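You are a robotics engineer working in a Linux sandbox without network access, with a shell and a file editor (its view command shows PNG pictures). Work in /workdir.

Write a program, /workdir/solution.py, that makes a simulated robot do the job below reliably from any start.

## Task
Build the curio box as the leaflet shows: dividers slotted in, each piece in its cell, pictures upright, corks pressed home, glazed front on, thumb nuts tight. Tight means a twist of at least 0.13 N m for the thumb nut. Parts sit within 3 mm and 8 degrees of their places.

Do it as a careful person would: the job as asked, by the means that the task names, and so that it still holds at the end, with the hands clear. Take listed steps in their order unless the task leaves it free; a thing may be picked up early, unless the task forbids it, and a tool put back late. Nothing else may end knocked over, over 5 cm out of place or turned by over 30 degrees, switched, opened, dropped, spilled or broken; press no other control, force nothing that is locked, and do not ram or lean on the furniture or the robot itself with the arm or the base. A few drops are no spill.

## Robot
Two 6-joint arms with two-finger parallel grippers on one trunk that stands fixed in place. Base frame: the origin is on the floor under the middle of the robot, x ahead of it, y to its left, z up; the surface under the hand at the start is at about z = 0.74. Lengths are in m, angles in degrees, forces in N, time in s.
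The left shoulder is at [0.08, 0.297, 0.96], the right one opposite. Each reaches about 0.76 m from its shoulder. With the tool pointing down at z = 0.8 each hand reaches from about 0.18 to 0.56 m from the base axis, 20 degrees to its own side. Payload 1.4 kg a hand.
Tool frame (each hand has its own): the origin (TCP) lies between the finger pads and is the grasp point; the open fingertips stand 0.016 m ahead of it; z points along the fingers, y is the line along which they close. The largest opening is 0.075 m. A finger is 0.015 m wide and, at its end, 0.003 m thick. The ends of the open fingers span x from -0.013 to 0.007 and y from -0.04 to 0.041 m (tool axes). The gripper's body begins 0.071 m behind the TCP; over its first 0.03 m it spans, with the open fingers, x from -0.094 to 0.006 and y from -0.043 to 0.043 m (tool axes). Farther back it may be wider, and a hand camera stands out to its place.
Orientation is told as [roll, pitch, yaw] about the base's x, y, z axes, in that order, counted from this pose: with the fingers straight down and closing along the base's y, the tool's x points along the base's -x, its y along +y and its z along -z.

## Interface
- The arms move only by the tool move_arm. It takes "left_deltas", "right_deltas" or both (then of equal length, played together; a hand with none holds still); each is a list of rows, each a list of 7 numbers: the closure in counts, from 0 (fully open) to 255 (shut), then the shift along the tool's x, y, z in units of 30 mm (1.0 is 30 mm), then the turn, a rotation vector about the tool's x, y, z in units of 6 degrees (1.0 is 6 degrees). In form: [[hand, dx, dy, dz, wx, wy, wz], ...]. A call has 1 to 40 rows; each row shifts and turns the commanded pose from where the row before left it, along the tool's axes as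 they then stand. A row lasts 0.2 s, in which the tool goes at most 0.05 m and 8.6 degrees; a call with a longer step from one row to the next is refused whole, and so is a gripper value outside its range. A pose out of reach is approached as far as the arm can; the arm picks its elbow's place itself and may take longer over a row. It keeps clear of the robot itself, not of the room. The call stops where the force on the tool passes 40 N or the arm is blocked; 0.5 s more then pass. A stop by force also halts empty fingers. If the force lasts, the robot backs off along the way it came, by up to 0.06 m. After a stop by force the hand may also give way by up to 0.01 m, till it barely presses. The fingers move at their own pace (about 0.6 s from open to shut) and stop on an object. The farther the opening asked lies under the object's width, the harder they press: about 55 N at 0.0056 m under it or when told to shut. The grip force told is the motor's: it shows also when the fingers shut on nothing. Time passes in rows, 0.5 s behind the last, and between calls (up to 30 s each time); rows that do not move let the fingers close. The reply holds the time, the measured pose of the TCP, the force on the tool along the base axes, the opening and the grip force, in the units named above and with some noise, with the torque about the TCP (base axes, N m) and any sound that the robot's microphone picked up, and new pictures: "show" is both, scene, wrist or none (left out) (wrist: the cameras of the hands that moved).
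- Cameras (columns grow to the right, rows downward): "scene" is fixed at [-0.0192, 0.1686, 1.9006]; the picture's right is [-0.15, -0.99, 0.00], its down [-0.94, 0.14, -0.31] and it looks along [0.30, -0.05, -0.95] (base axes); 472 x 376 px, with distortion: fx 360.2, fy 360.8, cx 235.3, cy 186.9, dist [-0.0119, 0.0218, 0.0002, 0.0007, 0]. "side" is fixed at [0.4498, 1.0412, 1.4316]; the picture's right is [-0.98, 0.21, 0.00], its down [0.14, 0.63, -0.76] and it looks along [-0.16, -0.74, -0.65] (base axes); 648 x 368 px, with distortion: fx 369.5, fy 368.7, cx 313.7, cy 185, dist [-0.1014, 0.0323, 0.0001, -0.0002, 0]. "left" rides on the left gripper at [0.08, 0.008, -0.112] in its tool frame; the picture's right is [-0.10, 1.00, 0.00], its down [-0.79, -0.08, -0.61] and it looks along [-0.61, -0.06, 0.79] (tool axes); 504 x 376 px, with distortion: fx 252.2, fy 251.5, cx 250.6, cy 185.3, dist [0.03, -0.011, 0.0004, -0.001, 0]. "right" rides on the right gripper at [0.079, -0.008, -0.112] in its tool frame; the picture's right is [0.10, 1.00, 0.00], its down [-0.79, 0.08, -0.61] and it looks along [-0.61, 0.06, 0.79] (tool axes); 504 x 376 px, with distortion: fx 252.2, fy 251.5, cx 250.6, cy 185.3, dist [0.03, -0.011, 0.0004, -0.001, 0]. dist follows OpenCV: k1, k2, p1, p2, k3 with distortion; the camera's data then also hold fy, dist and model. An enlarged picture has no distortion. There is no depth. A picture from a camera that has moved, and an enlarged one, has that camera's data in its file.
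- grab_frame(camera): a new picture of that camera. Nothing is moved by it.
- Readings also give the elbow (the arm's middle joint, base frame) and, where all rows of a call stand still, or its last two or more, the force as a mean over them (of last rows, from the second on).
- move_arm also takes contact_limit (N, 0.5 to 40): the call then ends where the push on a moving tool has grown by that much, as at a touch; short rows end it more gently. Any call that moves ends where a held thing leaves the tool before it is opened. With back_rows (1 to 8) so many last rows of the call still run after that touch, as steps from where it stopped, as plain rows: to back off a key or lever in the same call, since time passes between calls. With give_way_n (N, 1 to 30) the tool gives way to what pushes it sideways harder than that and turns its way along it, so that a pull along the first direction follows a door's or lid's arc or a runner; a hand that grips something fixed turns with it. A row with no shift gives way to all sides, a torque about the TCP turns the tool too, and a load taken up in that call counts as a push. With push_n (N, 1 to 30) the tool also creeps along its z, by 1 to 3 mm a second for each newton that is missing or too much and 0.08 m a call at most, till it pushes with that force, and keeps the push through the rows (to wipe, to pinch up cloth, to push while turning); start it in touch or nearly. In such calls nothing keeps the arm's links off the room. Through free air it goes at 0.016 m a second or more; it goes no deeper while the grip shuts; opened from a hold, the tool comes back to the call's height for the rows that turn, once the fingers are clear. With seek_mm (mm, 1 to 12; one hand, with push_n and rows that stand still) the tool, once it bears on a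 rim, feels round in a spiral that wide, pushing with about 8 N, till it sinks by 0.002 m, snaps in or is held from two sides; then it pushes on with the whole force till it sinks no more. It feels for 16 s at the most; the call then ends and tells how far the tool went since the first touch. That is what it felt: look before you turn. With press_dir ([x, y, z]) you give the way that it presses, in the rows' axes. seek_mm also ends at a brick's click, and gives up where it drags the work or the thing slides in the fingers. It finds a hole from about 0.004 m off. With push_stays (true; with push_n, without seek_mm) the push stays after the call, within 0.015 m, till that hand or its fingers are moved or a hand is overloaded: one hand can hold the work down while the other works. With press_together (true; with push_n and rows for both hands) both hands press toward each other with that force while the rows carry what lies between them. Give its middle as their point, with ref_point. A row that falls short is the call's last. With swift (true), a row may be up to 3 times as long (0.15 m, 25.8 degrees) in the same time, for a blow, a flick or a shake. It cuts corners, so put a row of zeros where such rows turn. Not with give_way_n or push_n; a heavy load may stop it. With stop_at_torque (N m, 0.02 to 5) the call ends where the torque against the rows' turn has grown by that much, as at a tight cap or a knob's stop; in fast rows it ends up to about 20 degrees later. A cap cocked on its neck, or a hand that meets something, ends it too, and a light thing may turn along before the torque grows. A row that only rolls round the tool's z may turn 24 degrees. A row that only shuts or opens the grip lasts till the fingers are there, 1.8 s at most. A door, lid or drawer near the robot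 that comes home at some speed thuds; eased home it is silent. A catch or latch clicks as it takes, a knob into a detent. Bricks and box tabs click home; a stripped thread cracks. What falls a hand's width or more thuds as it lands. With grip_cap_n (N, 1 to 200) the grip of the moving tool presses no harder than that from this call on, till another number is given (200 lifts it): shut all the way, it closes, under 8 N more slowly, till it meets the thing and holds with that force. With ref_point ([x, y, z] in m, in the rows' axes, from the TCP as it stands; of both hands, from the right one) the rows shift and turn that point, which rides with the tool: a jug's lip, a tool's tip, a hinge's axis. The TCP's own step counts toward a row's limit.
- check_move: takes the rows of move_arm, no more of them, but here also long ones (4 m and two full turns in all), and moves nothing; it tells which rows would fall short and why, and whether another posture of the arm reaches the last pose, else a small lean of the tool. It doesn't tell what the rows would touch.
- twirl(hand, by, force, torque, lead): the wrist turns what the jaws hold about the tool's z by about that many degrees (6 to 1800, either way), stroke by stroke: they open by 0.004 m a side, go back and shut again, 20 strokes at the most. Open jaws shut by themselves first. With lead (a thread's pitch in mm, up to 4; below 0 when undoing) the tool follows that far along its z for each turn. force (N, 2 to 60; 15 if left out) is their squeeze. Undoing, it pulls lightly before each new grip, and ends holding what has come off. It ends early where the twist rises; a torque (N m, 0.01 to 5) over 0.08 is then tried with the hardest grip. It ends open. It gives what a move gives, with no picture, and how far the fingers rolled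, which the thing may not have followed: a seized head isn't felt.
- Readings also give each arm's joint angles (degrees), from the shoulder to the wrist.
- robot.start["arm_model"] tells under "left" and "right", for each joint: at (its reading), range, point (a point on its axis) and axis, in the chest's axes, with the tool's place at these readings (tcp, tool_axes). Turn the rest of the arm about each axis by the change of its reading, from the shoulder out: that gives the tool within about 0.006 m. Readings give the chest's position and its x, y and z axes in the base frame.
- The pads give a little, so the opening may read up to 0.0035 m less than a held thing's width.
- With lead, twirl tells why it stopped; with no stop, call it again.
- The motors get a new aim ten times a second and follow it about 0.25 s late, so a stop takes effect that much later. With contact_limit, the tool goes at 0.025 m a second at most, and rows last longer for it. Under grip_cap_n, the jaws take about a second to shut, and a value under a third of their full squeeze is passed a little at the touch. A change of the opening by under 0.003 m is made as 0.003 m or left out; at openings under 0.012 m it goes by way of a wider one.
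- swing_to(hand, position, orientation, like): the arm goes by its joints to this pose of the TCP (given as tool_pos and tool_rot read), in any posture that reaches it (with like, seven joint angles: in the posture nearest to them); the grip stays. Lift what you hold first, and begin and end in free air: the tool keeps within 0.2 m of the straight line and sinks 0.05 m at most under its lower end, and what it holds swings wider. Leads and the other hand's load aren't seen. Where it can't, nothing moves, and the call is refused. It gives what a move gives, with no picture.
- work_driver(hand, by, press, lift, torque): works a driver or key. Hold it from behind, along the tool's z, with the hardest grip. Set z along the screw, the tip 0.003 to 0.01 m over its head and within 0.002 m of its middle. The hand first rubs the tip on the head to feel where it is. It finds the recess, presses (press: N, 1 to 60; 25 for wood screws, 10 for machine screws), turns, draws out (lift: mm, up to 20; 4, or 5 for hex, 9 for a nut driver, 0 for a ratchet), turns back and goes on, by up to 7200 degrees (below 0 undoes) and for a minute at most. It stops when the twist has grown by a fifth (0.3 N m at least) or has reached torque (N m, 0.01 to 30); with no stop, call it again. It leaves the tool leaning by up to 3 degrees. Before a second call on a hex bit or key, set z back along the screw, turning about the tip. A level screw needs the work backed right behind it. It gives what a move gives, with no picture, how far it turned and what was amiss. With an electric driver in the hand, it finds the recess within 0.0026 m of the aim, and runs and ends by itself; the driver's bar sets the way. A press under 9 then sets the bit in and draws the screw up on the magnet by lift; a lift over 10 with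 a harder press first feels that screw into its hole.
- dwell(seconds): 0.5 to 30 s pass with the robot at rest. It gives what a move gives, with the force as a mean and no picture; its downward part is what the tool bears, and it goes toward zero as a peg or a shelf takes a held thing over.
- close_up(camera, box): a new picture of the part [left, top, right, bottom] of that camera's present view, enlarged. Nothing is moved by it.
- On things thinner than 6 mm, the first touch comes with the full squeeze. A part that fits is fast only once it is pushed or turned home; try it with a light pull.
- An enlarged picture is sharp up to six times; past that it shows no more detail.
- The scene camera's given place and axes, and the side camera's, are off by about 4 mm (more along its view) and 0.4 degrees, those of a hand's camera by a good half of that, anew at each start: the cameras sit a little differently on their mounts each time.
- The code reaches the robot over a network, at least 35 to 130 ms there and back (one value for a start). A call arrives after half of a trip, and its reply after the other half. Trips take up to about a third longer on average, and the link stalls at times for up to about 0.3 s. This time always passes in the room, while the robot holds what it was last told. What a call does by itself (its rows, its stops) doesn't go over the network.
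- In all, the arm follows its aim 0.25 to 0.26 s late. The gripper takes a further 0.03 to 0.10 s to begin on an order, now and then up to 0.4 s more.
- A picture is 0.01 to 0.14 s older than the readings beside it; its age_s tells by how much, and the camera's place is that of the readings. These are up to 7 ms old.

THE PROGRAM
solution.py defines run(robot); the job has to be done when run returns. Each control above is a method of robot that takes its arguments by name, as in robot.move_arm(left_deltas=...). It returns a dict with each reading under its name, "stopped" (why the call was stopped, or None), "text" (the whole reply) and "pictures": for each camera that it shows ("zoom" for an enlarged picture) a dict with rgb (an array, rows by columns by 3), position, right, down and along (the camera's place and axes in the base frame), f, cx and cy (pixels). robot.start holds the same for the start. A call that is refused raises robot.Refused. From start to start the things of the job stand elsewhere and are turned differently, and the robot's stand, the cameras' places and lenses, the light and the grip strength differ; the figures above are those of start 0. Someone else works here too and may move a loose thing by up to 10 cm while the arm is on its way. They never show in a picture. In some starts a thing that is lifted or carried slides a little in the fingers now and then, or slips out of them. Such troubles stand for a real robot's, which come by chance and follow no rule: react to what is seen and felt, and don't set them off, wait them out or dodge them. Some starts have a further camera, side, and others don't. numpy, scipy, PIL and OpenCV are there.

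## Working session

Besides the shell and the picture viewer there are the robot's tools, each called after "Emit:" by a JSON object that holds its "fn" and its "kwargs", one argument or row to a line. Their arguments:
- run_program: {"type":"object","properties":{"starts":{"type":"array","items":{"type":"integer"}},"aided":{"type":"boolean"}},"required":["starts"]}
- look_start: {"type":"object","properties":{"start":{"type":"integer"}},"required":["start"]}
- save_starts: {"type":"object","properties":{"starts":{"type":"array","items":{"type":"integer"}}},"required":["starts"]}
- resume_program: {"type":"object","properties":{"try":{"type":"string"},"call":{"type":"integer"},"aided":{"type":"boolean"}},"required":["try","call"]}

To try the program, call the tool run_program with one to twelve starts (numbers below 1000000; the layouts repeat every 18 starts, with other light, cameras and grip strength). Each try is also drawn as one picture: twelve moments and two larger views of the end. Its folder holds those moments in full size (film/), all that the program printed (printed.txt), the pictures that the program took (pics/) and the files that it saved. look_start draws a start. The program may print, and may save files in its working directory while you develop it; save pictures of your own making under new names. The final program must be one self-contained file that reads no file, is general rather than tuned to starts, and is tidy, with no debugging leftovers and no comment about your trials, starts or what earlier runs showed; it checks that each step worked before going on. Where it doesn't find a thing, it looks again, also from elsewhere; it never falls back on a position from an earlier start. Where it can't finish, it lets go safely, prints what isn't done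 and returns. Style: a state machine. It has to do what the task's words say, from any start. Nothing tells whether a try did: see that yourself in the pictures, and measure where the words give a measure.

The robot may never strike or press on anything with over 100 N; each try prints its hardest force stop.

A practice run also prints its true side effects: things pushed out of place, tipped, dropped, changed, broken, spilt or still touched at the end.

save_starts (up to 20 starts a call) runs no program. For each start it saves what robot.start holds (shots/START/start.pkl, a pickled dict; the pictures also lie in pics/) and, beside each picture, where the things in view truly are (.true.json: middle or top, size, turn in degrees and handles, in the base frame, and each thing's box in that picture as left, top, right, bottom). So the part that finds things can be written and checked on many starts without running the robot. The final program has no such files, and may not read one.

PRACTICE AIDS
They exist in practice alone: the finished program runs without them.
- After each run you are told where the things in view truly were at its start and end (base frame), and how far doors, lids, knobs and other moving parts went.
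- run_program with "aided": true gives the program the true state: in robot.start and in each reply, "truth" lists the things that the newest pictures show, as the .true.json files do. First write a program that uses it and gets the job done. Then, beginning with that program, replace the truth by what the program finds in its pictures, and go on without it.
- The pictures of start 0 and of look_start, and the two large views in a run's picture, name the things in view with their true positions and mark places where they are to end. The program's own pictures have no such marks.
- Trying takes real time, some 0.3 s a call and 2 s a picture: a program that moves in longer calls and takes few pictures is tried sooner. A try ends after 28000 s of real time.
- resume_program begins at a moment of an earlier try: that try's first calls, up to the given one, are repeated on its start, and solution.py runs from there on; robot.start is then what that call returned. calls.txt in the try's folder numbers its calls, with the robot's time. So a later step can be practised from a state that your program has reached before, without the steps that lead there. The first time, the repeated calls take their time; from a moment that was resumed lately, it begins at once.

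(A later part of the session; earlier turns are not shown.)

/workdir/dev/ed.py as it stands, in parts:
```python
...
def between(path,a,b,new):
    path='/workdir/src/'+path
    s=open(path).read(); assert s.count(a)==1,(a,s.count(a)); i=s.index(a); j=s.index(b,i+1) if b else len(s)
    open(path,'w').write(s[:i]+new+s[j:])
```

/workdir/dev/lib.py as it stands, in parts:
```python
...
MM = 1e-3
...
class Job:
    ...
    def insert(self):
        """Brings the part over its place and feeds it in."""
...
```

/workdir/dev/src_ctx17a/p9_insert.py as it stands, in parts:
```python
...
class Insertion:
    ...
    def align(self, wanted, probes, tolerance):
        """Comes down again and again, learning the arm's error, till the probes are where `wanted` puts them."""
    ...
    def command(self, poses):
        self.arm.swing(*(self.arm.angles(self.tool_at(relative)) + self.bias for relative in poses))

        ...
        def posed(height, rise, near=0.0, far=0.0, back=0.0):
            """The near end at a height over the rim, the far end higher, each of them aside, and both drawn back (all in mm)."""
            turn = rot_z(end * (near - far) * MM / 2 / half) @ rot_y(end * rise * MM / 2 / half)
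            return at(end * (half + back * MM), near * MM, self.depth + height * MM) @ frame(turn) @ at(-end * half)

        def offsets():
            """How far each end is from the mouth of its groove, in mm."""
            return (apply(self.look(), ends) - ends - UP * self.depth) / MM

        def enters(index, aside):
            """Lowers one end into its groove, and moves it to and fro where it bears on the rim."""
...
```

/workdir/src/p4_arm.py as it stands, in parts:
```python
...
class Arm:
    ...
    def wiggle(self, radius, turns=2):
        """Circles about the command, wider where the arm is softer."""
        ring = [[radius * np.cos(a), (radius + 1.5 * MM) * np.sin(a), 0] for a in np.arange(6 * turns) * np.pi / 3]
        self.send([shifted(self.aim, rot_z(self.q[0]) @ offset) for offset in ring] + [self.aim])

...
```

```bash
cd /workdir && python3 - <<'EOF'
import sys; sys.path.insert(0,'dev')
from ed import *
between('p9_insert.py','        def enters(index, aside):',None,'''        def enters(index, aside):
            """Lowers one end into its groove, and moves it to and fro where it bears on the rim."""
            height, back = (-4, 0) if index == 0 else (-6 - self.RISE, 1.5)
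            self.command([posed(height + above, self.RISE, aside, aside, back) for above in (4, 2, 0)])
            for amount in (3, 6, 9, 0):
                now = offsets()[:index + 1]
                if now[index, 2] < -1.5 - 1.3 * index or not amount:
                    return now[index, 2] < -1.5 and (np.abs(now[:, :2]) < 2.2).all()
                self.command([posed(height, self.RISE, aside + way * amount * (1 - index), aside + way * amount * (1 + index / 2),
                                    back + index * amount / 3) for way in (0.5, 1, 1, 0, -0.5, -1, -1, 0, 0.5, 0)])

        def slides_down():
            """Pushes it down level, unless one end hangs back."""
            height = -5 - self.RISE / 2
            for _ in range(8):
                self.command([posed(height - step, 0) for step in (4, 8, 12)])
                now = offsets()[:, 2]
                if np.ptp(now) > 16:
                    break
                if now.mean() > height - 2:
                    if now.max() < 4 - self.depth / MM:
                        return True
                    self.arm.wiggle(2 * MM)
                height = now.mean()
            return False

        for aside in (0, 0.5, -0.5):
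            self.align(posed(4, self.RISE, aside, aside), ends, [(0.8, 0.45, 2), (3, 0.8, 3)])
            if enters(0, aside) and enters(1, aside) and slides_down():
                return True
            self.command([posed(height, self.RISE, aside, aside) for height in (-6, 0, 6, 12)])
        return False
''')
EOF
tail -12 src/p9_insert.py; cat src/pa_fasten.py; sed -n 110,253p src/p6*.py
```

```text
                    if now.max() < 4 - self.depth / MM:
                        return True
                    self.arm.wiggle(2 * MM)
                height = now.mean()
            return False

        for aside in (0, 0.5, -0.5):
            self.align(posed(4, self.RISE, aside, aside), ends, [(0.8, 0.45, 2), (3, 0.8, 3)])
            if enters(0, aside) and enters(1, aside) and slides_down():
                return True
            self.command([posed(height, self.RISE, aside, aside) for height in (-6, 0, 6, 12)])
        return False


# ---------------------------------------------------------------------------------------------
# Pressing a cork and screwing a nut

def press_cork(bench, arm, target):
    """Presses with the shut fingertips, which `target` sets on the cork. Tells whether the cork has gone home."""
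    bias = np.zeros(6)
    arm.line(raised(target, 0.016))
    for gain in (1.0, 0.7, 0.5):
        arm.come_down(raised(target, 0.005), bias)
        bias += (arm.angles(raised(target, 0.005)) - arm.angles(bench.sight(arm)[1])) * gain

    def bear(forces, pause):
        arm.swing(*(arm.leaning(arm.angles(target) + bias, FINGERTIP, -UP * force) for force in forces), pause=pause)

    def height_under(*forces):
        bear(forces, 2)
        tool = bench.sight(arm)[1]
        note("  press", forces[-1], (apply(inv(target), apply(tool, FINGERTIP)) - FINGERTIP) / MM, (apply(tool, FINGERTIP)[2] - TABLE_Z) / MM, arm.force, bench.score, true_of("cork", tool))  #D
        return (apply(tool, FINGERTIP)[2] - TABLE_Z) / MM

    snaps, before = arm.heard, height_under(0, 3, 6, 8)
    bear((12, 16, 20, 23, 26, 28), 3)
    note("  pressed", arm.force)  #D
    after = height_under(22, 16, 10, 6)
    arm.line(raised(target, 0.01), raised(target, HOVER))
    note("  snaps", arm.heard - snaps)  #D
    return arm.heard > snaps or after < min(before - 0.9, CORK_HOME + 17.5) or after < CORK_HOME + 16.6


class Screwing:
    """Screws a nut down in strokes. Each goes clockwise through `angle` from the tool's pose `start`."""
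    PITCH, NEAR, STEP, TIGHT = 0.8, 1.4, 6 * DEG, 0.2

    def __init__(self, bench, arm, nut, grip):
        cost, start, self.angle = stroke(arm, nut.pose, grip, bench.terrain(nut))
        note("  stroke", cost, self.angle / DEG, inv(start) @ arm.pose)  #D
        if cost == np.inf:
            raise Trouble("there is no room to turn it")
        self.bench, self.arm, self.nut, self.start = bench, arm, nut, inv(nut.pose) @ start
        self.height, self.bias, self.free = (nut.pose[2, 3] - TABLE_Z) / MM, np.zeros(6), []

    def nut_at(self, lift=0.0):
        return raised(self.bench.case @ self.nut.goal, (self.height + lift - NUT_CAUGHT) * MM)

    def tool_at(self, angle, lift=0.0):
        return self.nut_at(lift) @ at(yaw=-angle) @ self.start

    def arc(self, first, last, lift, bias):
        angles = np.linspace(first, last, int(abs(last - first) / (7.5 * DEG)) + 2)[1:]
        return [self.arm.angles(self.tool_at(angle, lift)) + bias for angle in angles]

    def back(self):
        """Opens the jaws and turns back."""
        self.arm.jaws(NUT_OPENING)
        self.arm.swing(*self.arc(self.angle, 0, 2, self.bias), *self.arc(0, 0, 0, self.bias))

    def measure(self):
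        """Measures the nut's height and how far the open jaws are off it. Tells whether the nut is seen on its stud."""
        bench, arm = self.bench, self.arm
        picture, tool = bench.sight(arm)
        fit = bench.close_fit(arm, picture, tool, self.nut, self.nut_at(), [0.003] * 3 + [0.002] * 3, np.eye(3))
        note("  nut", self.height, (fit.pose[2, 3] - TABLE_Z) / MM, fit.score, inv(self.nut_at()) @ fit.pose, "tool", inv(self.tool_at(0)) @ tool, bench.score)  #D
        seen = fit.score > 0.45 and gap_xy(fit.pose, self.nut_at()) < 8 * MM
        if seen:
            tool = shifted(tool, (self.nut_at() - fit.pose)[:3, 3] * [1, 1, 0])
            self.height = np.clip((self.height + (fit.pose[2, 3] - TABLE_Z) / MM) / 2, NUT_SEATED - 0.5, NUT_CAUGHT + 0.5)
        self.bias += (arm.angles(self.tool_at(0)) - arm.angles(tool)) * 0.5
        lack = inv(tool) @ self.tool_at(0)
        bench.follow_case(arm, tool, 0.3)
        self.nut.pose = self.nut_at()
        if norm(lack[:3, 3]) > 3 * MM:
            arm.nudge(arm.pose @ lack)
        return seen

    def grasp(self):
        """Shuts the jaws with the hardest grip. Tells whether they hold the nut."""
        self.arm.jaws(0, grip_cap_n=200)
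        return 14 * MM < self.arm.width < 22 * MM

    def turn(self):
        """One stroke, in small steps once the nut is nearly down. Tells whether it is tight."""
        arm, twists = self.arm, []
        steps = int(self.angle / self.STEP) if self.height < NUT_SEATED + self.NEAR else 2
        for first, last in itertools.pairwise(np.linspace(0, self.angle, steps + 1)):
            arm.swing(*self.arc(first, last, -2, 0))
            twists.append(arm.torque[2])
            if steps > 2 and len(twists) > 1 and np.mean(twists[-2:]) > np.median(self.free or [0.06]) + self.TIGHT:
                note("  tight", np.array(twists) * 100, self.free)  #D
                return True
        note("  twists", np.array(twists) * 100, arm.force, arm.width / MM)  #D
        self.free += twists * (steps == 2)
        self.height = max(self.height - self.PITCH * self.angle / (2 * np.pi), NUT_SEATED - 0.5)
        return False
    longest = max(good.split(" "), key=len)
    if len(longest) < 5:
        return np.inf, poses[0], 0.0
    return 60 / (len(longest) - 1) - 3, poses[good.index(longest)], (len(longest) - 1) * 10 * DEG


class Route(NamedTuple):
    """One handling of a part: the tool's pose in the part's frame as it takes hold and afterwards, and the part's
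    pose at the end. The `deed` is to "insert" it, to "stage" it on its way there, to "drag" it nearer, or to "shift"
    the rack by it."""
    cost: float
    deed: str
    arm: Arm
    touch: np.ndarray
    grip: np.ndarray
    end: np.ndarray = None


def cheapest(routes):
    return min((route for route in routes if route.cost < np.inf), key=lambda route: route.cost, default=None)


def nearest_arm(arms, pose):
    return min(arms, key=lambda arm: norm(pose[:2, 3] - SHOULDER[arm.side][:2]))


class Router:
    """Finds the easiest way to get a part from where it is to its goal."""
    EASY, DETOUR = 9.0, 4.0

    def __init__(self, arms, part, goal, terrain):
        self.part, self.terrain = part, terrain
        self.ways = [(arm, cost + part.dislike(arm, grip), touch, grip) for arm in arms for cost, touch, grip in part.grips()]
        ends = {}
        for arm, _, _, grip in self.ways:
            if (arm, grip.tobytes()) not in ends:
                ends[arm, grip.tobytes()] = (stroke(arm, goal, grip, terrain)[:2] if part.kind == "nut"
                                             else self.reach(arm, goal, grip, part.width(grip) + RELEASE))
        self.ends = [ends[arm, grip.tobytes()] for arm, _, _, grip in self.ways]

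    def reach(self, arm, pose, grip, opening=None):
        poses = [pose @ at(yaw=turn) @ grip for turn in self.part.turns]
        return easiest(arm, poses, opening or self.part.opening(grip), self.terrain)

    def picks(self, pose):
        """For each way of holding, the route that lifts the part from this pose and leads nowhere yet."""
        routes = []
        for arm, cost, touch, grip in self.ways:
            effort, tool = self.reach(arm, pose, touch)
            if effort < np.inf and self.part.small:
                eye = (raised(tool, HOVER) @ arm.calibration.mounts[arm.side])[:3, 3]
                effort += 5 * (not self.terrain.shows(eye, apply(pose, self.part.middle)))
            turn = inv(pose) @ tool @ inv(touch)
            routes.append(Route(cost + effort, "insert", arm, turn @ touch, turn @ grip))
        return routes

    def best(self, pose, stages):
        """The best route from this pose, by way of one of the `stages` if need be; None if there is none."""
        picks = self.picks(pose)
        best = min((pick._replace(cost=pick.cost + cost, end=tool @ inv(pick.grip)) for pick, (cost, tool) in zip(picks, self.ends)),
                   key=lambda route: route.cost)
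        firsts = sorted((pick for pick in picks if pick.cost < np.inf), key=lambda pick: pick.cost)[:4 if self.part.small else None]
        lasts = sorted(((way[1] + end[0], way[0], way[3]) for way, end in zip(self.ways, self.ends)
                        if end[0] < np.inf and np.allclose(way[2], way[3])), key=lambda last: last[0])[:4]
        for stage in stages if best.cost > self.EASY and firsts and lasts else ():
            rest = self.DETOUR + 3 * gap_xy(stage, pose) + min(
                cost + self.reach(arm, stage, grip)[0] for cost, arm, grip in lasts)
            for first in firsts:
                if first.cost + rest < best.cost:
                    cost, tool = self.reach(first.arm, stage, first.grip)
                    if first.cost + cost + rest < best.cost:
                        best = first._replace(cost=first.cost + cost + rest, deed="stage", end=tool @ inv(first.grip))
        return cheapest([best])


def plan_drag(arms, part, pose, router):
    """The best way to draw a part nearer, with the shut fingertips hooked over its top edge; None if there is none."""
    arm = nearest_arm(arms, pose)
    ahead, rim = bearing(arm.side, pose[:3, 3]), apply(frame(pose[:3, :3]), part.points)
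    rim = rim[rim[:, 2] > rim[:, 2].max() - 0.5 * MM]
    sides = ConvexHull(rim[:, :2]).equations
    footprint = apply(pose, np.vstack([solid.edges(np.ones(3))[0] for solid in part.bulk]) * [1, 1, 0] + 2 * MM * UP)
    options = []
    for aside, length in itertools.product(np.outer((20, 40, 55, 65, 73, 80), (1, -1)).ravel().tolist() + [0], (0.02, 0.035, 0.05, 0.07)):
        outward, way = toward(ahead + aside * DEG), -toward(ahead + np.clip(aside, -60, 60) * DEG)
        if not all(router.terrain.clearance(footprint + way * gone, 4) for gone in np.arange(0.01, length + 0.005, 0.005)):
            continue
        end = shifted(pose, way * length)
        later = min(12 + 100 * (norm(end[:2, 3] - SHOULDER[arm.side][:2]) - 0.6), *(pick.cost for pick in router.picks(end)))
        side = max(sides, key=lambda side: side[:2] @ outward[:2] / -side[2])
        edge = pose[:3, 3] + outward * -side[2] / (side[:2] @ outward[:2]) + UP * rim[0, 2]
        for lean, roll, overhang in itertools.product((45, 52, 58, 63, 65, 68), (-60, 60, -90, 90), (6, 4)):
            axes = pointing(ahead, lean * DEG) @ rot_z(roll * DEG)
            corner = 1 if abs(roll) < 80 else np.clip(-3 * side[:2] @ axes[:2, 0], -1, 1)
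            tool = frame(axes, edge - axes @ [6.5 * corner, -2.5 * np.sign(roll), 16 - overhang] * MM)
            effort = max(strain(arm, shifted(tool, way * gone), 0, router.terrain, 0.03) for gone in (0, length / 2, length))
            cost = later + effort + 2 * (6 - overhang) + (aside / 40) ** 2 + 20 * length + part.dislike(arm, tool)
            options.append(Route(cost, "drag", arm, inv(pose) @ tool, inv(pose) @ tool, end))
    return cheapest(options)


def astray(pose, home, share=1.0):
    return gap_xy(pose, home) > 0.043 * share or gap_yaw(pose, home) > 26.5 * DEG * share


def plan_shift(arms, bench, handle, wanted):
    """The least move of the rack after which the dividers, or at least a `wanted` one, can be lifted straight out;
    None if there is none. The last divider has to leave the rack near its home."""
    arm, stock, terrain = nearest_arm(arms, bench.rack), bench.stock(), bench.terrain(rack=False)
    outline = RACK[0].edges(None)[0] * [1, 1, 0] + 2 * MM * UP
    spare = at(*toward(bearing(arm.side, bench.rack[:3, 3])) * 4 * MM)
    holds, beside = {}, {part: Terrain([(bench.rack, RACK)] + [(other.pose, other.bulk) for other in stock if other is not part])
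                         for part in stock}
    for part in stock:
        routers = [Router([arm], part, bench.case @ twin.goal, terrain) for twin in bench.parts if twin.name == part.name and not twin.done]
        ways = [way for way, *ends in zip(routers[0].ways, *(router.ends for router in routers)) if min(end[0] for end in ends) < np.inf]
        tools = (part.pose @ at(yaw=turn) @ way[2] for way in ways for turn in part.turns)
        holds[part] = [inv(bench.rack) @ tool for tool in tools if beside[part].clearance(apply(tool, hand_points(18)), 2)]

    @functools.lru_cache(maxsize=None)
    def frees(move, part):
        return all(any(strain(arm, spare @ racks[move] @ at(yaw=turn * DEG) @ hold, 18 * MM, terrain) < np.inf for hold in holds[part])
                   for turn in (-2.5, 2.5))

    def distance(rack):
        return (sum(share * (gap_xy(rack, pose) + 0.09 * gap_yaw(rack, pose)) for share, pose in ((1, bench.rack), (0.5, bench.home)))
                + 0.08 * astray(rack, bench.home, 0.91))

    racks = sorted((shifted(bench.home, [x * MM, y * MM, 0]) @ at(yaw=turn * DEG)
                    for x in range(-91, 8, 7) for y in range(-60, 61, 15) for turn in range(-48, 49, 4)), key=distance)
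    racks = [rack for rack in racks if len(stock) > 1 or not astray(rack, bench.home, 0.91)]
    for (need, parts), (move, rack) in itertools.product(((all, stock), (any, wanted)), enumerate(racks)):
        path = [blend(bench.rack, rack, share) for share in np.linspace(1, 0, 7)]
        if all(terrain.clearance(apply(pose, outline), 4) for pose in path[:-2]) and need(frees(move, part) for part in parts):
            seats, options = [pose @ inv(bench.rack) @ handle.pose for pose in path[::3]], []
            for (cost, touch, grip), turn in itertools.product(handle.grips(range(-28, 29, 7)), handle.turns):
                touch, grip = at(yaw=turn) @ touch, at(yaw=turn) @ grip
                for seat in seats:
                    cost += strain(arm, seat @ touch, handle.opening(touch), terrain) / 3 if cost < np.inf else 0
                if cost < np.inf and beside[handle].clearance(apply(handle.pose @ touch, hand_points(int(handle.opening(touch) / MM))), 2):
                    options.append(Route(cost, "shift", arm, touch, grip, seats[0]))
            if options:
                return cheapest(options)
    return None
```

```bash
cd /workdir && grep -h "TROUBLE" runs/0[3-5]*_start*/log.txt | sed 's/TROUBLE //' | sed -E 's/(blue|red|green|black|watch|bee|fish) //; s/(left|right) arm/arm/; s/row [0-9]+/row N/; s/[0-9.]+ N/X N/' | cut -c1-110 | sort | uniq -c | sort -rn | head -40; ls -d runs/0[3-5]*_start* | sed 's/_start.*//' | uniq -c | awk '$1>3' | tr '\n' ' '; cat dev/stat.py
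```

```text
     64 short divider it doesn't go in
     41 thumb nut it doesn't go in
     34 long divider it doesn't go in
     26 short divider the arm stopped: it fell short
     21 block the arm stopped: it fell short
     20 jar it doesn't go in
     19 thumb nut the jaws have missed the nut
     17 short divider the hand's camera doesn't show the case where it was
     16 cork it doesn't go in
     13 long divider the hand's camera doesn't show the case where it was
     12 long divider the arm has no free way
     10 short divider the arm has no free way
      8 short divider the jaws haven't shut on it
      7 long divider the arm stopped: stopped in row N (right hand): the force on the tool passed its limit at X N (th
      6 long divider the arm stopped: it fell short
      6 block it is out of reach
      4 short divider the arm stopped: stopped in row N (right hand): the force on the tool passed its limit at X N (t
      4 block it doesn't go in
      3 short divider the rack isn't found
      3 long divider the hand is held back
      2 short divider it hasn't come along
      2 long divider the left camera doesn't show the case
      2 long divider the arm stopped: stopped in row N (right hand): the held thing left the tool; the commanded pose 
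      2 cork the jaws haven't shut on it
      2 cork the arm stopped: stopped in row N (left hand): the arm was blocked (hand on something outside); the comma
      2 block the jaws haven't shut on it
      2 block the hand's camera doesn't show the case where it was
      1 thumb nut the arm stopped: stopped in row N (right hand): the held thing left the tool; the commanded pose is 
      1 thumb nut it isn't seen on its stud
      1 short divider the arm stopped: stopped in row N (right hand): the held thing left the tool; the commanded pose
      1 short divider the arm stopped: stopped in row N (left hand): the held thing left the tool; the commanded pose 
      1 short divider it isn't in its place
      1 long divider the arm stopped: stopped in row N (right hand): the arm was blocked; the commanded pose is now th
      1 long divider the arm stopped: stopped in row N (left hand): the arm was blocked; the commanded pose is now the
      1 jar the jaws haven't shut on it
      1 jar the arm stopped: stopped in row N (right hand): the held thing left the tool; the commanded pose is now th
      1 jar the arm stopped: stopped in row N (left hand): the force on the tool passed its limit at X N (the readings
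      1 glazed front the hand's camera doesn't show the case where it was
      1 glazed front the arm stopped: stopped in row N (left hand): the held thing left the tool; the commanded pose i
      1 cork the arm stopped: stopped in row N (right hand): the arm was blocked (hand on something outside); the comm
      9 runs/031       7 runs/032       4 runs/033      10 runs/036      10 runs/039       4 runs/041      12 runs/043      12 runs/044      12 runs/050      12 runs/051      12 runs/054      12 runs/059 import sys,re,glob,collections
import numpy as np
# stat.py RUN... : calls and failures per state and kind
S=collections.defaultdict(list)
for run in sys.argv[1:]:
  for d in sorted(glob.glob(f'/workdir/runs/{run}*')):
    try: L=open(d+'/log.txt').read().split('\n== ')
    except: continue
    H=[re.match(r'(?:== )?(\w+) (.*) call (\d+)',b) for b in L]
    for b,h,nx in zip(L,H,H[1:]):
        if h and nx:
            name=h.group(2); kind=name if 'divider' in name else name.split()[-1]
            S[h.group(1),kind].append((int(nx.group(3))-int(h.group(3)),'TROUBLE' in b))
for (st,k),v in sorted(S.items()):
    v=np.array(v)
    if v[:,0].sum()>150 or v[:,1].sum(): print(f'{st:10s} {k:14s} n {len(v):3d} fail {v[:,1].sum():3d} calls mean {v[:,0].mean():.0f} total {v[:,0].sum()}')
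```

```bash
cd /workdir && for f in $(grep -l -e "held thing left" -e "hasn't come along" runs/0[3-5]*_start*/log.txt); do echo "### $f"; grep -v -e kept -e "head pan" $f | grep -B3 -A9 -m1 -e "TROUBLE.*held thing left" -e "hasn't come along" | cut -c1-150 | grep -v TEXT; tail -1 $(dirname $f)/printed.txt | cut -c1-100; done 2>/dev/null | head -150
```

```text
### runs/036_start1/log.txt
  large 0.35 155 [1.7 -0.1 -0.4 | 0.1 -12.3 0.0]
  look [59.1 83.1 32.2 | 13.1 -11.9 -2.9] (0.90 513) [2.7 4.6 9.0]
TROUBLE short divider the right arm stopped: stopped in row 7 (right hand): the held thing left the tool; the commanded pose is now the measured one
== recover short divider call 418 t 403 cpu 59 mem 254
== survey short divider call 422 t 407 cpu 59 mem 254
TROUBLE short divider the left arm stopped: it fell short
== recover short divider call 423 t 411 cpu 59 mem 254
== survey short divider call 425 t 413 cpu 59 mem 254
find_case 0.78 0.69 [-0.8 0.9 -0.0 | -0.0 -0.0 0.2] [2.9 -1.4 -0.0 | -0.0 -0.0 0.2]
TROUBLE short divider the rack isn't found
== recover short divider call 445 t 420 cpu 60 mem 255
Not done: short divider, short divider, short divider
### runs/036_start12/log.txt
  lift [0.2 0.0 11.2] 0.00 0.10 [2.6 -1.8 -1.2] (([631.0 -143.0 22.0] 0) ([631.0 -303.0 23.0] 6) ([598.0 -224.0 22.0] 0))
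  lift [1.6 -0.7 23.5] 0.00 0.10 [4.2 -3.6 -0.6] (([631.0 -143.0 22.0] 0) ([631.0 -303.0 23.0] 6) ([598.0 -224.0 22.0] 0))
  firm 0.00 (([631.0 -143.0 22.0] 0) ([631.0 -303.0 23.0] 6) ([598.0 -224.0 22.0] 0))
TROUBLE short divider it hasn't come along
== recover short divider call 180 t 201 cpu 33 mem 247
== survey short divider call 182 t 203 cpu 33 mem 247
find_case 0.81 0.74 [-0.2 -2.2 0.0 | -0.0 -0.0 0.0] [-0.0 0.1 0.0 | -0.0 -0.0 0.0]
assign 15 () [0.8 0.8 0.9]
== search short divider call 199 t 211 cpu 43 mem 254
== choose short divider call 199 t 211 cpu 43 mem 254
  route [619.8 -305.7] None
  route [587.0 -225.2] (14.16 right True 30.00 21.75 0.00)
== approach short divider call 200 t 211 cpu 45 mem 254
Not done: short divider, short divider, short divider, bee block
### runs/036_start5/log.txt
  firm 4.00 (([640.0 -259.0 37.0] 11) ([607.0 -181.0 22.0] 0) ([610.0 -341.0 22.0] 0) ([574.0 -262.0 22.0] 0))
== insert long divider call 71 t 95 cpu 12 mem 249
TROUBLE long divider the right arm stopped: stopped in row 7 (right hand): the held thing left the tool; the commanded pose is now the measured one
== recover long divider call 72 t 97 cpu 13 mem 249
== survey long divider call 72 t 97 cpu 13 mem 249
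find_case 0.86 0.79 [-0.9 -2.2 -0.0 | 0.0 -0.0 1.0] [-0.1 0.0 -0.0 | 0.0 -0.0 -0.0]
assign 15 () [0.7 0.8 0.8]
== search long divider call 91 t 104 cpu 16 mem 255
== choose long divider call 91 t 104 cpu 16 mem 255
== survey long divider call 91 t 104 cpu 16 mem 255
find_case 0.87 0.79 [-0.9 -2.2 -0.0 | 0.0 -0.0 1.0] [0.0 0.0 -0.0 | 0.0 -0.0 0.0]
assign 15 () [0.7 0.8 0.8]
Not done: long divider, short divider, short divider, short divider, green jar
### runs/036_start7/log.txt
  lift [-1.5 -1.4 2.5] 6.20 8.00 [7.1 -6.5 -2.8] (([648.0 -226.0 23.0] 1) ([616.0 -144.0 23.0] 9))
  lift [-1.2 -0.4 3.0] 5.90 6.30 [-6.6 5.6 -0.5] (([648.0 -225.0 22.0] 0) ([616.0 -144.0 23.0] 7))
TROUBLE short divider the left arm stopped: stopped in row 2 (left hand): the held thing left the tool; the commanded pose is now the measured one
== recover short divider call 211 t 215 cpu 28 mem 235
== survey short divider call 213 t 216 cpu 28 mem 235
find_case 0.86 0.94 [1.2 0.6 -0.0 | -0.0 0.0 0.0] [0.0 0.0 -0.0 | -0.0 0.0 0.0]
assign 19 () [0.8 0.8 0.9]
== search short divider call 226 t 225 cpu 31 mem 240
== choose short divider call 226 t 225 cpu 31 mem 240
  route [661.8 -221.7] None
== survey short divider call 227 t 225 cpu 32 mem 240
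find_case 0.86 0.94 [1.2 0.6 -0.0 | -0.0 0.0 -0.0] [-0.0 0.0 -0.0 | -0.0 0.0 -0.0]
Not done: short divider, short divider
### runs/039_start16/log.txt
  shut 23.90 36.40 [4.2 2.2 1.5 | -0.3 0.6 0.2] [0.0 -0.1 -0.2]
  held 0.35 101 [0.4 0.5 -0.5 | 0.0 -0.0 -0.0] ideal [-3.8 0.5 -2.1 | 0.0 -0.6 -0.1]
TROUBLE blue jar the right arm stopped: stopped in row 6 (right hand): the held thing left the tool; the commanded pose is now the measured one
== recover blue jar call 509 t 501 cpu 70 mem 241
== survey blue jar call 511 t 504 cpu 70 mem 241
find_case 0.79 0.74 [-2.2 0.4 -0.0 | 0.0 0.0 -0.0] [-0.0 0.0 -0.0 | 0.0 0.0 -0.0]
assign 15 () [0.8 0.8 0.9]
== choose blue jar call 527 t 510 cpu 73 mem 255
  route [727.5 -367.5] (16.53 stage right 48.00 -8.17 0.00 [360.0 30.0])
== approach blue jar call 528 t 510 cpu 74 mem 255
  locate blue jar {blue jar: 0.88, red jar: 0.10, green jar: 0.02} [-9.0 -4.5 0.0 | 0.0 0.0 0.0]
  hover 0.98 53 [2.2 -0.5 -0.7 | -0.0 0.0 0.0]
The curio box is built.
### runs/043_start34/log.txt
TROUBLE thumb nut the jaws have missed the nut
== finish thumb nut call 1715 t 1820 cpu 187 mem 242
TROUBLE thumb nut the right arm stopped: stopped in row 6 (right hand): the held thing left the tool; the commanded pose is now the measured one
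Not done: thumb nut, thumb nut, thumb nut
### runs/050_start59/log.txt
  shut 19.00 50.30 [-0.8 0.6 0.9 | -0.0 0.1 -0.2] [-0.5 -0.7 1.4]
== insert glazed front call 949 t 960 cpu 85 mem 251
TROUBLE glazed front the left arm stopped: stopped in row 5 (left hand): the held thing left the tool; the commanded pose is now the measured one
== recover glazed front call 950 t 962 cpu 85 mem 251
  in step True [-1.1 0.5 0.9 | -0.4 -0.1 0.1]
== survey glazed front call 953 t 967 cpu 85 mem 251
find_case 0.78 0.76 [0.4 -1.3 0.0 | -0.0 0.0 0.2] [-1.3 1.4 0.0 | -0.0 0.0 0.2]
assign 4 () [1.0 1.0 1.0]
== choose glazed front call 967 t 967 cpu 88 mem 252
  route [432.0 392.2] (2.83 insert left 20.00 -3.76 0.00 [498.2 94.9])
== approach glazed front call 968 t 967 cpu 88 mem 252
  hover 0.90 218 [-1.0 0.9 0.1 | 0.0 -0.1 0.1]
The curio box is built.
### runs/056_start2007/log.txt
find_case 0.86 0.94 [1.0 -0.9 -0.0 | -0.0 0.0 0.4] [2.2 -0.2 -0.0 | -0.0 0.0 0.4]
== insert long divider call 122 t 207 cpu 12 mem 216
TROUBLE long divider the right arm stopped: stopped in row 24 (right hand): the held thing left the tool; the commanded pose is now the measured one
== recover long divider call 123 t 213 cpu 12 mem 216
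  in step True [-2.2 1.0 0.5 | -0.1 -0.3 -0.5]
== survey long divider call 125 t 219 cpu 12 mem 216
find_case 0.76 0.89 [1.0 2.1 -0.0 | -0.0 0.0 -0.0] [-0.0 -0.0 -0.0 | -0.0 0.0 -0.0]
assign 15 () [0.8 0.9 0.9]
== search long divider call 136 t 219 cpu 15 mem 245
== choose long divider call 136 t 219 cpu 15 mem 245
== survey long divider call 136 t 219 cpu 15 mem 245
find_case 0.75 0.89 [1.0 2.1 -0.0 | -0.0 0.0 0.0] [0.0 0.0 -0.0 | -0.0 0.0 0.0]
Not done: long divider, short divider, short divider, short divider, blue jar, red jar, green jar, c
```

```bash
cd /workdir && sed -n 75,113p src/p3*.py | cut -c1-200; cat src/p1*.py | sed -n 1,60p; grep -n "\.fix\b\|\.camera\b" src/*.py | grep -v calibration | cut -c1-170
```

```text
            Round(0, 0, 12.94, 0, 3.1, pale, dim(pale, 0.7), count=40)]


def divider_model(length, slots, half, top, side):
    """A board with slots at these x through its lower (0) or upper (1) half."""
    ends = [-length / 2, *(x + d for x in slots for d in (-1.75, 1.75)), length / 2]
    return ([Box((a, -1.5, 0), (b, 1.5, 35), top, side, 3 * MM) for a, b in zip(ends[::2], ends[1::2])]
            + [slab(3.5, 3, 17.5 * (1 - half), 17.5 * (2 - half), top, side, (x, 0), 20 * MM) for x in slots])


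def block_hull(xs, ys, zs, step=12 * MM):
    return Hull(list(itertools.product(xs, ys, zs)), step=step)


PALM = block_hull((-97, 9), (-48, 48), (-101, -64))
WRIST = block_hull((-90, -10), (-35, 35), (-200, -101))
CAMERA = block_hull((68, 106), (-24, 24), (-142, -102), step=8 * MM)
CASE = case_model()
RACK = [slab(305, 96, 0, 14, (190, 155, 115), (135, 115, 82), step=5 * MM)]
LONG_DIVIDER = divider_model(258, (-64, 0, 64), 1, (100, 160, 148), (55, 108, 100))
SHORT_DIVIDER = divider_model(130, (0,), 0, (240, 225, 192), (165, 147, 118))
RACK_SLOTS = [(258, (0, 34)), (130, (-80, 0)), (130, (80, 0)), (130, (0, -34))]
FULL_RACK = RACK + [slab(length, 3, 5, 40, like[0].top, like[0].side, middle)
                    for (length, middle), like in zip(RACK_SLOTS, [LONG_DIVIDER] + 3 * [SHORT_DIVIDER])]
GLASS = [Round(0, 0, 14, 0, 0.9, PAPER, SHADE, foot=13.45, count=0), Round(0, 0, 14, 0.9, 15.95, PAPER, MAT, count=40),
         Round(0, 0, 10.8, 15.95, 18.45, PAPER, SHADE, foot=14, count=40),
         Round(0, 0, 10.8, 18.45, 23, PAPER, MAT, count=40), Round(0, 0, 9.25, 23, 23.02, SHADE, SHADE, count=40)]
CORK = [Round(0, 0, 11.45, 6.4, 16, (218, 170, 113), (115, 90, 58), count=48), Round(0, 0, 9, 0, 6.4, SHADE, SHADE, count=0)]
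NUT = [Round(0, 0, 9.95, 4, 13, BRASS, dim(BRASS, 0.6), count=48), Round(0, 0, 2.75, 13, 13.02, (60, 35, 10), SHADE),
       Round(0, 0, 6.3, 0, 4, SHADE, SHADE, count=0)]
FRONT = (fence((285, 157), (250, 123), 0, 6, DARK, dim(DARK, 0.8)) + [slab(14, 123, 0, 6, DARK, dim(DARK, 0.8))]
         + [Round(0, 0, 9.8, 15, 27, BRASS, dim(BRASS, 0.7), count=32), Round(0, 0, 5, 6, 15, BRASS, dim(BRASS), count=0)]
         + [Round(x, y, 3.05, 6, 6.05, (10, 10, 10), SHADE, count=12) for x, y in STUDS])
FRONT_PANE = [slab(285, 157, 0, 6, DARK, DARK), Round(0, 0, 10, 6, 27, BRASS, BRASS)]
PLATE = (on_table(0, 0), [block_hull((-120, 168), (-445, 445), (100, 123))])
TABLE = (on_table(0, 0), [Box((-500, -1500, -30), (1500, 1500, 0), MAT, MAT)])
EASEL = [Hull([(x, y, z) for y in (-213, 213) for x, z in ((0, 0), (152, 264), (155, 264), (260, 0))])]
LEAFLET = [Hull([(x, y, z) for y in (-210, 210) for x, z in ((0, 0), (152, 264), (160, 0), (155, 264))],
                (206, 198, 186), 8 * MM)]
"""Builds the curio box: dividers, jars, corks, reels, picture blocks, glazed front, thumb nuts.

The hand cameras are fitted to a model of the case, which gives the arms' true poses. Each part is
found, gripped, measured in the fingers, brought over its place, felt in and checked. The job runs
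as a state machine (class Job). Lengths are in metres and angles in radians unless named otherwise.
"""
import contextlib
import functools
import itertools
from typing import NamedTuple

import cv2
import numpy as np
from scipy.linalg import block_diag
from scipy.optimize import linear_sum_assignment
from scipy.spatial import ConvexHull, cKDTree
from scipy.spatial.transform import Rotation

cv2.setNumThreads(1)

MM = 1e-3
DEG = np.pi / 180
TABLE_Z = 0.74
UP = np.array([0.0, 0.0, 1.0])


class Trouble(Exception):
    """A step can't go on as planned."""


# ---------------------------------------------------------------------------------------------
# Poses (4 x 4 matrices)

def rot(vector):
    return cv2.Rodrigues(np.asarray(vector, float))[0]


def rotvec(R):
    return Rotation.from_matrix(R).as_rotvec()


def rot_x(a):
    return np.array([[1, 0, 0], [0, np.cos(a), -np.sin(a)], [0, np.sin(a), np.cos(a)]])


def rot_y(a):
    return np.array([[np.cos(a), 0, np.sin(a)], [0, 1, 0], [-np.sin(a), 0, np.cos(a)]])


def rot_z(a):
    return np.array([[np.cos(a), -np.sin(a), 0], [np.sin(a), np.cos(a), 0], [0, 0, 1]])


def frame(R=None, p=(0, 0, 0)):
    T = np.eye(4)
    T[:3, 3] = p
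    if R is not None:
        T[:3, :3] = R
    return T

src/p4_arm.py:79:        camera, axes, expected = self.camera(side, q), fit.axes, inv(body(self.state))
src/p4_arm.py:82:            return untwist(inv(axes) @ camera @ inv(self.camera(side, q, state)) @ body(state) @ expected @ axes)
src/p4_arm.py:245:        picture.pose = self.camera
src/p8_bench.py:15:        self.camera = min((name for name in pictures if name not in SIDES), key=lambda name: pictures[name]["along"][2])
src/p8_bench.py:17:        self.fix, self.checked = np.eye(4), []
src/p8_bench.py:72:        self.fix, self.case, self.rack, self.home, self.leaflet = (
src/p8_bench.py:73:            change @ pose for pose in (self.fix, self.case, self.rack, self.home, self.leaflet))
src/p8_bench.py:79:        picture = Picture(self.robot.grab_frame(camera=self.camera)["pictures"][self.camera])
src/p8_bench.py:80:        picture.pose = self.fix @ picture.told
src/p8_bench.py:89:        zoom = close_up(self.robot, self.camera, whole, apply(pose, block_hull((-160, 160), (-95, 95), (0, 60)).corners()))
src/p8_bench.py:96:            self.fix = levelled(fit.pose) @ inv(fit.pose)
src/p8_bench.py:97:            whole.pose = self.fix @ whole.told
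src/p8_bench.py:116:        view = Overview(scan(self.robot, self.camera, whole, BENCH), BENCH, hiding)
src/pb_job.py:39:    picture.pose, ends, roots = arm.camera, finger_models(75, FINGER), finger_models(75)
```

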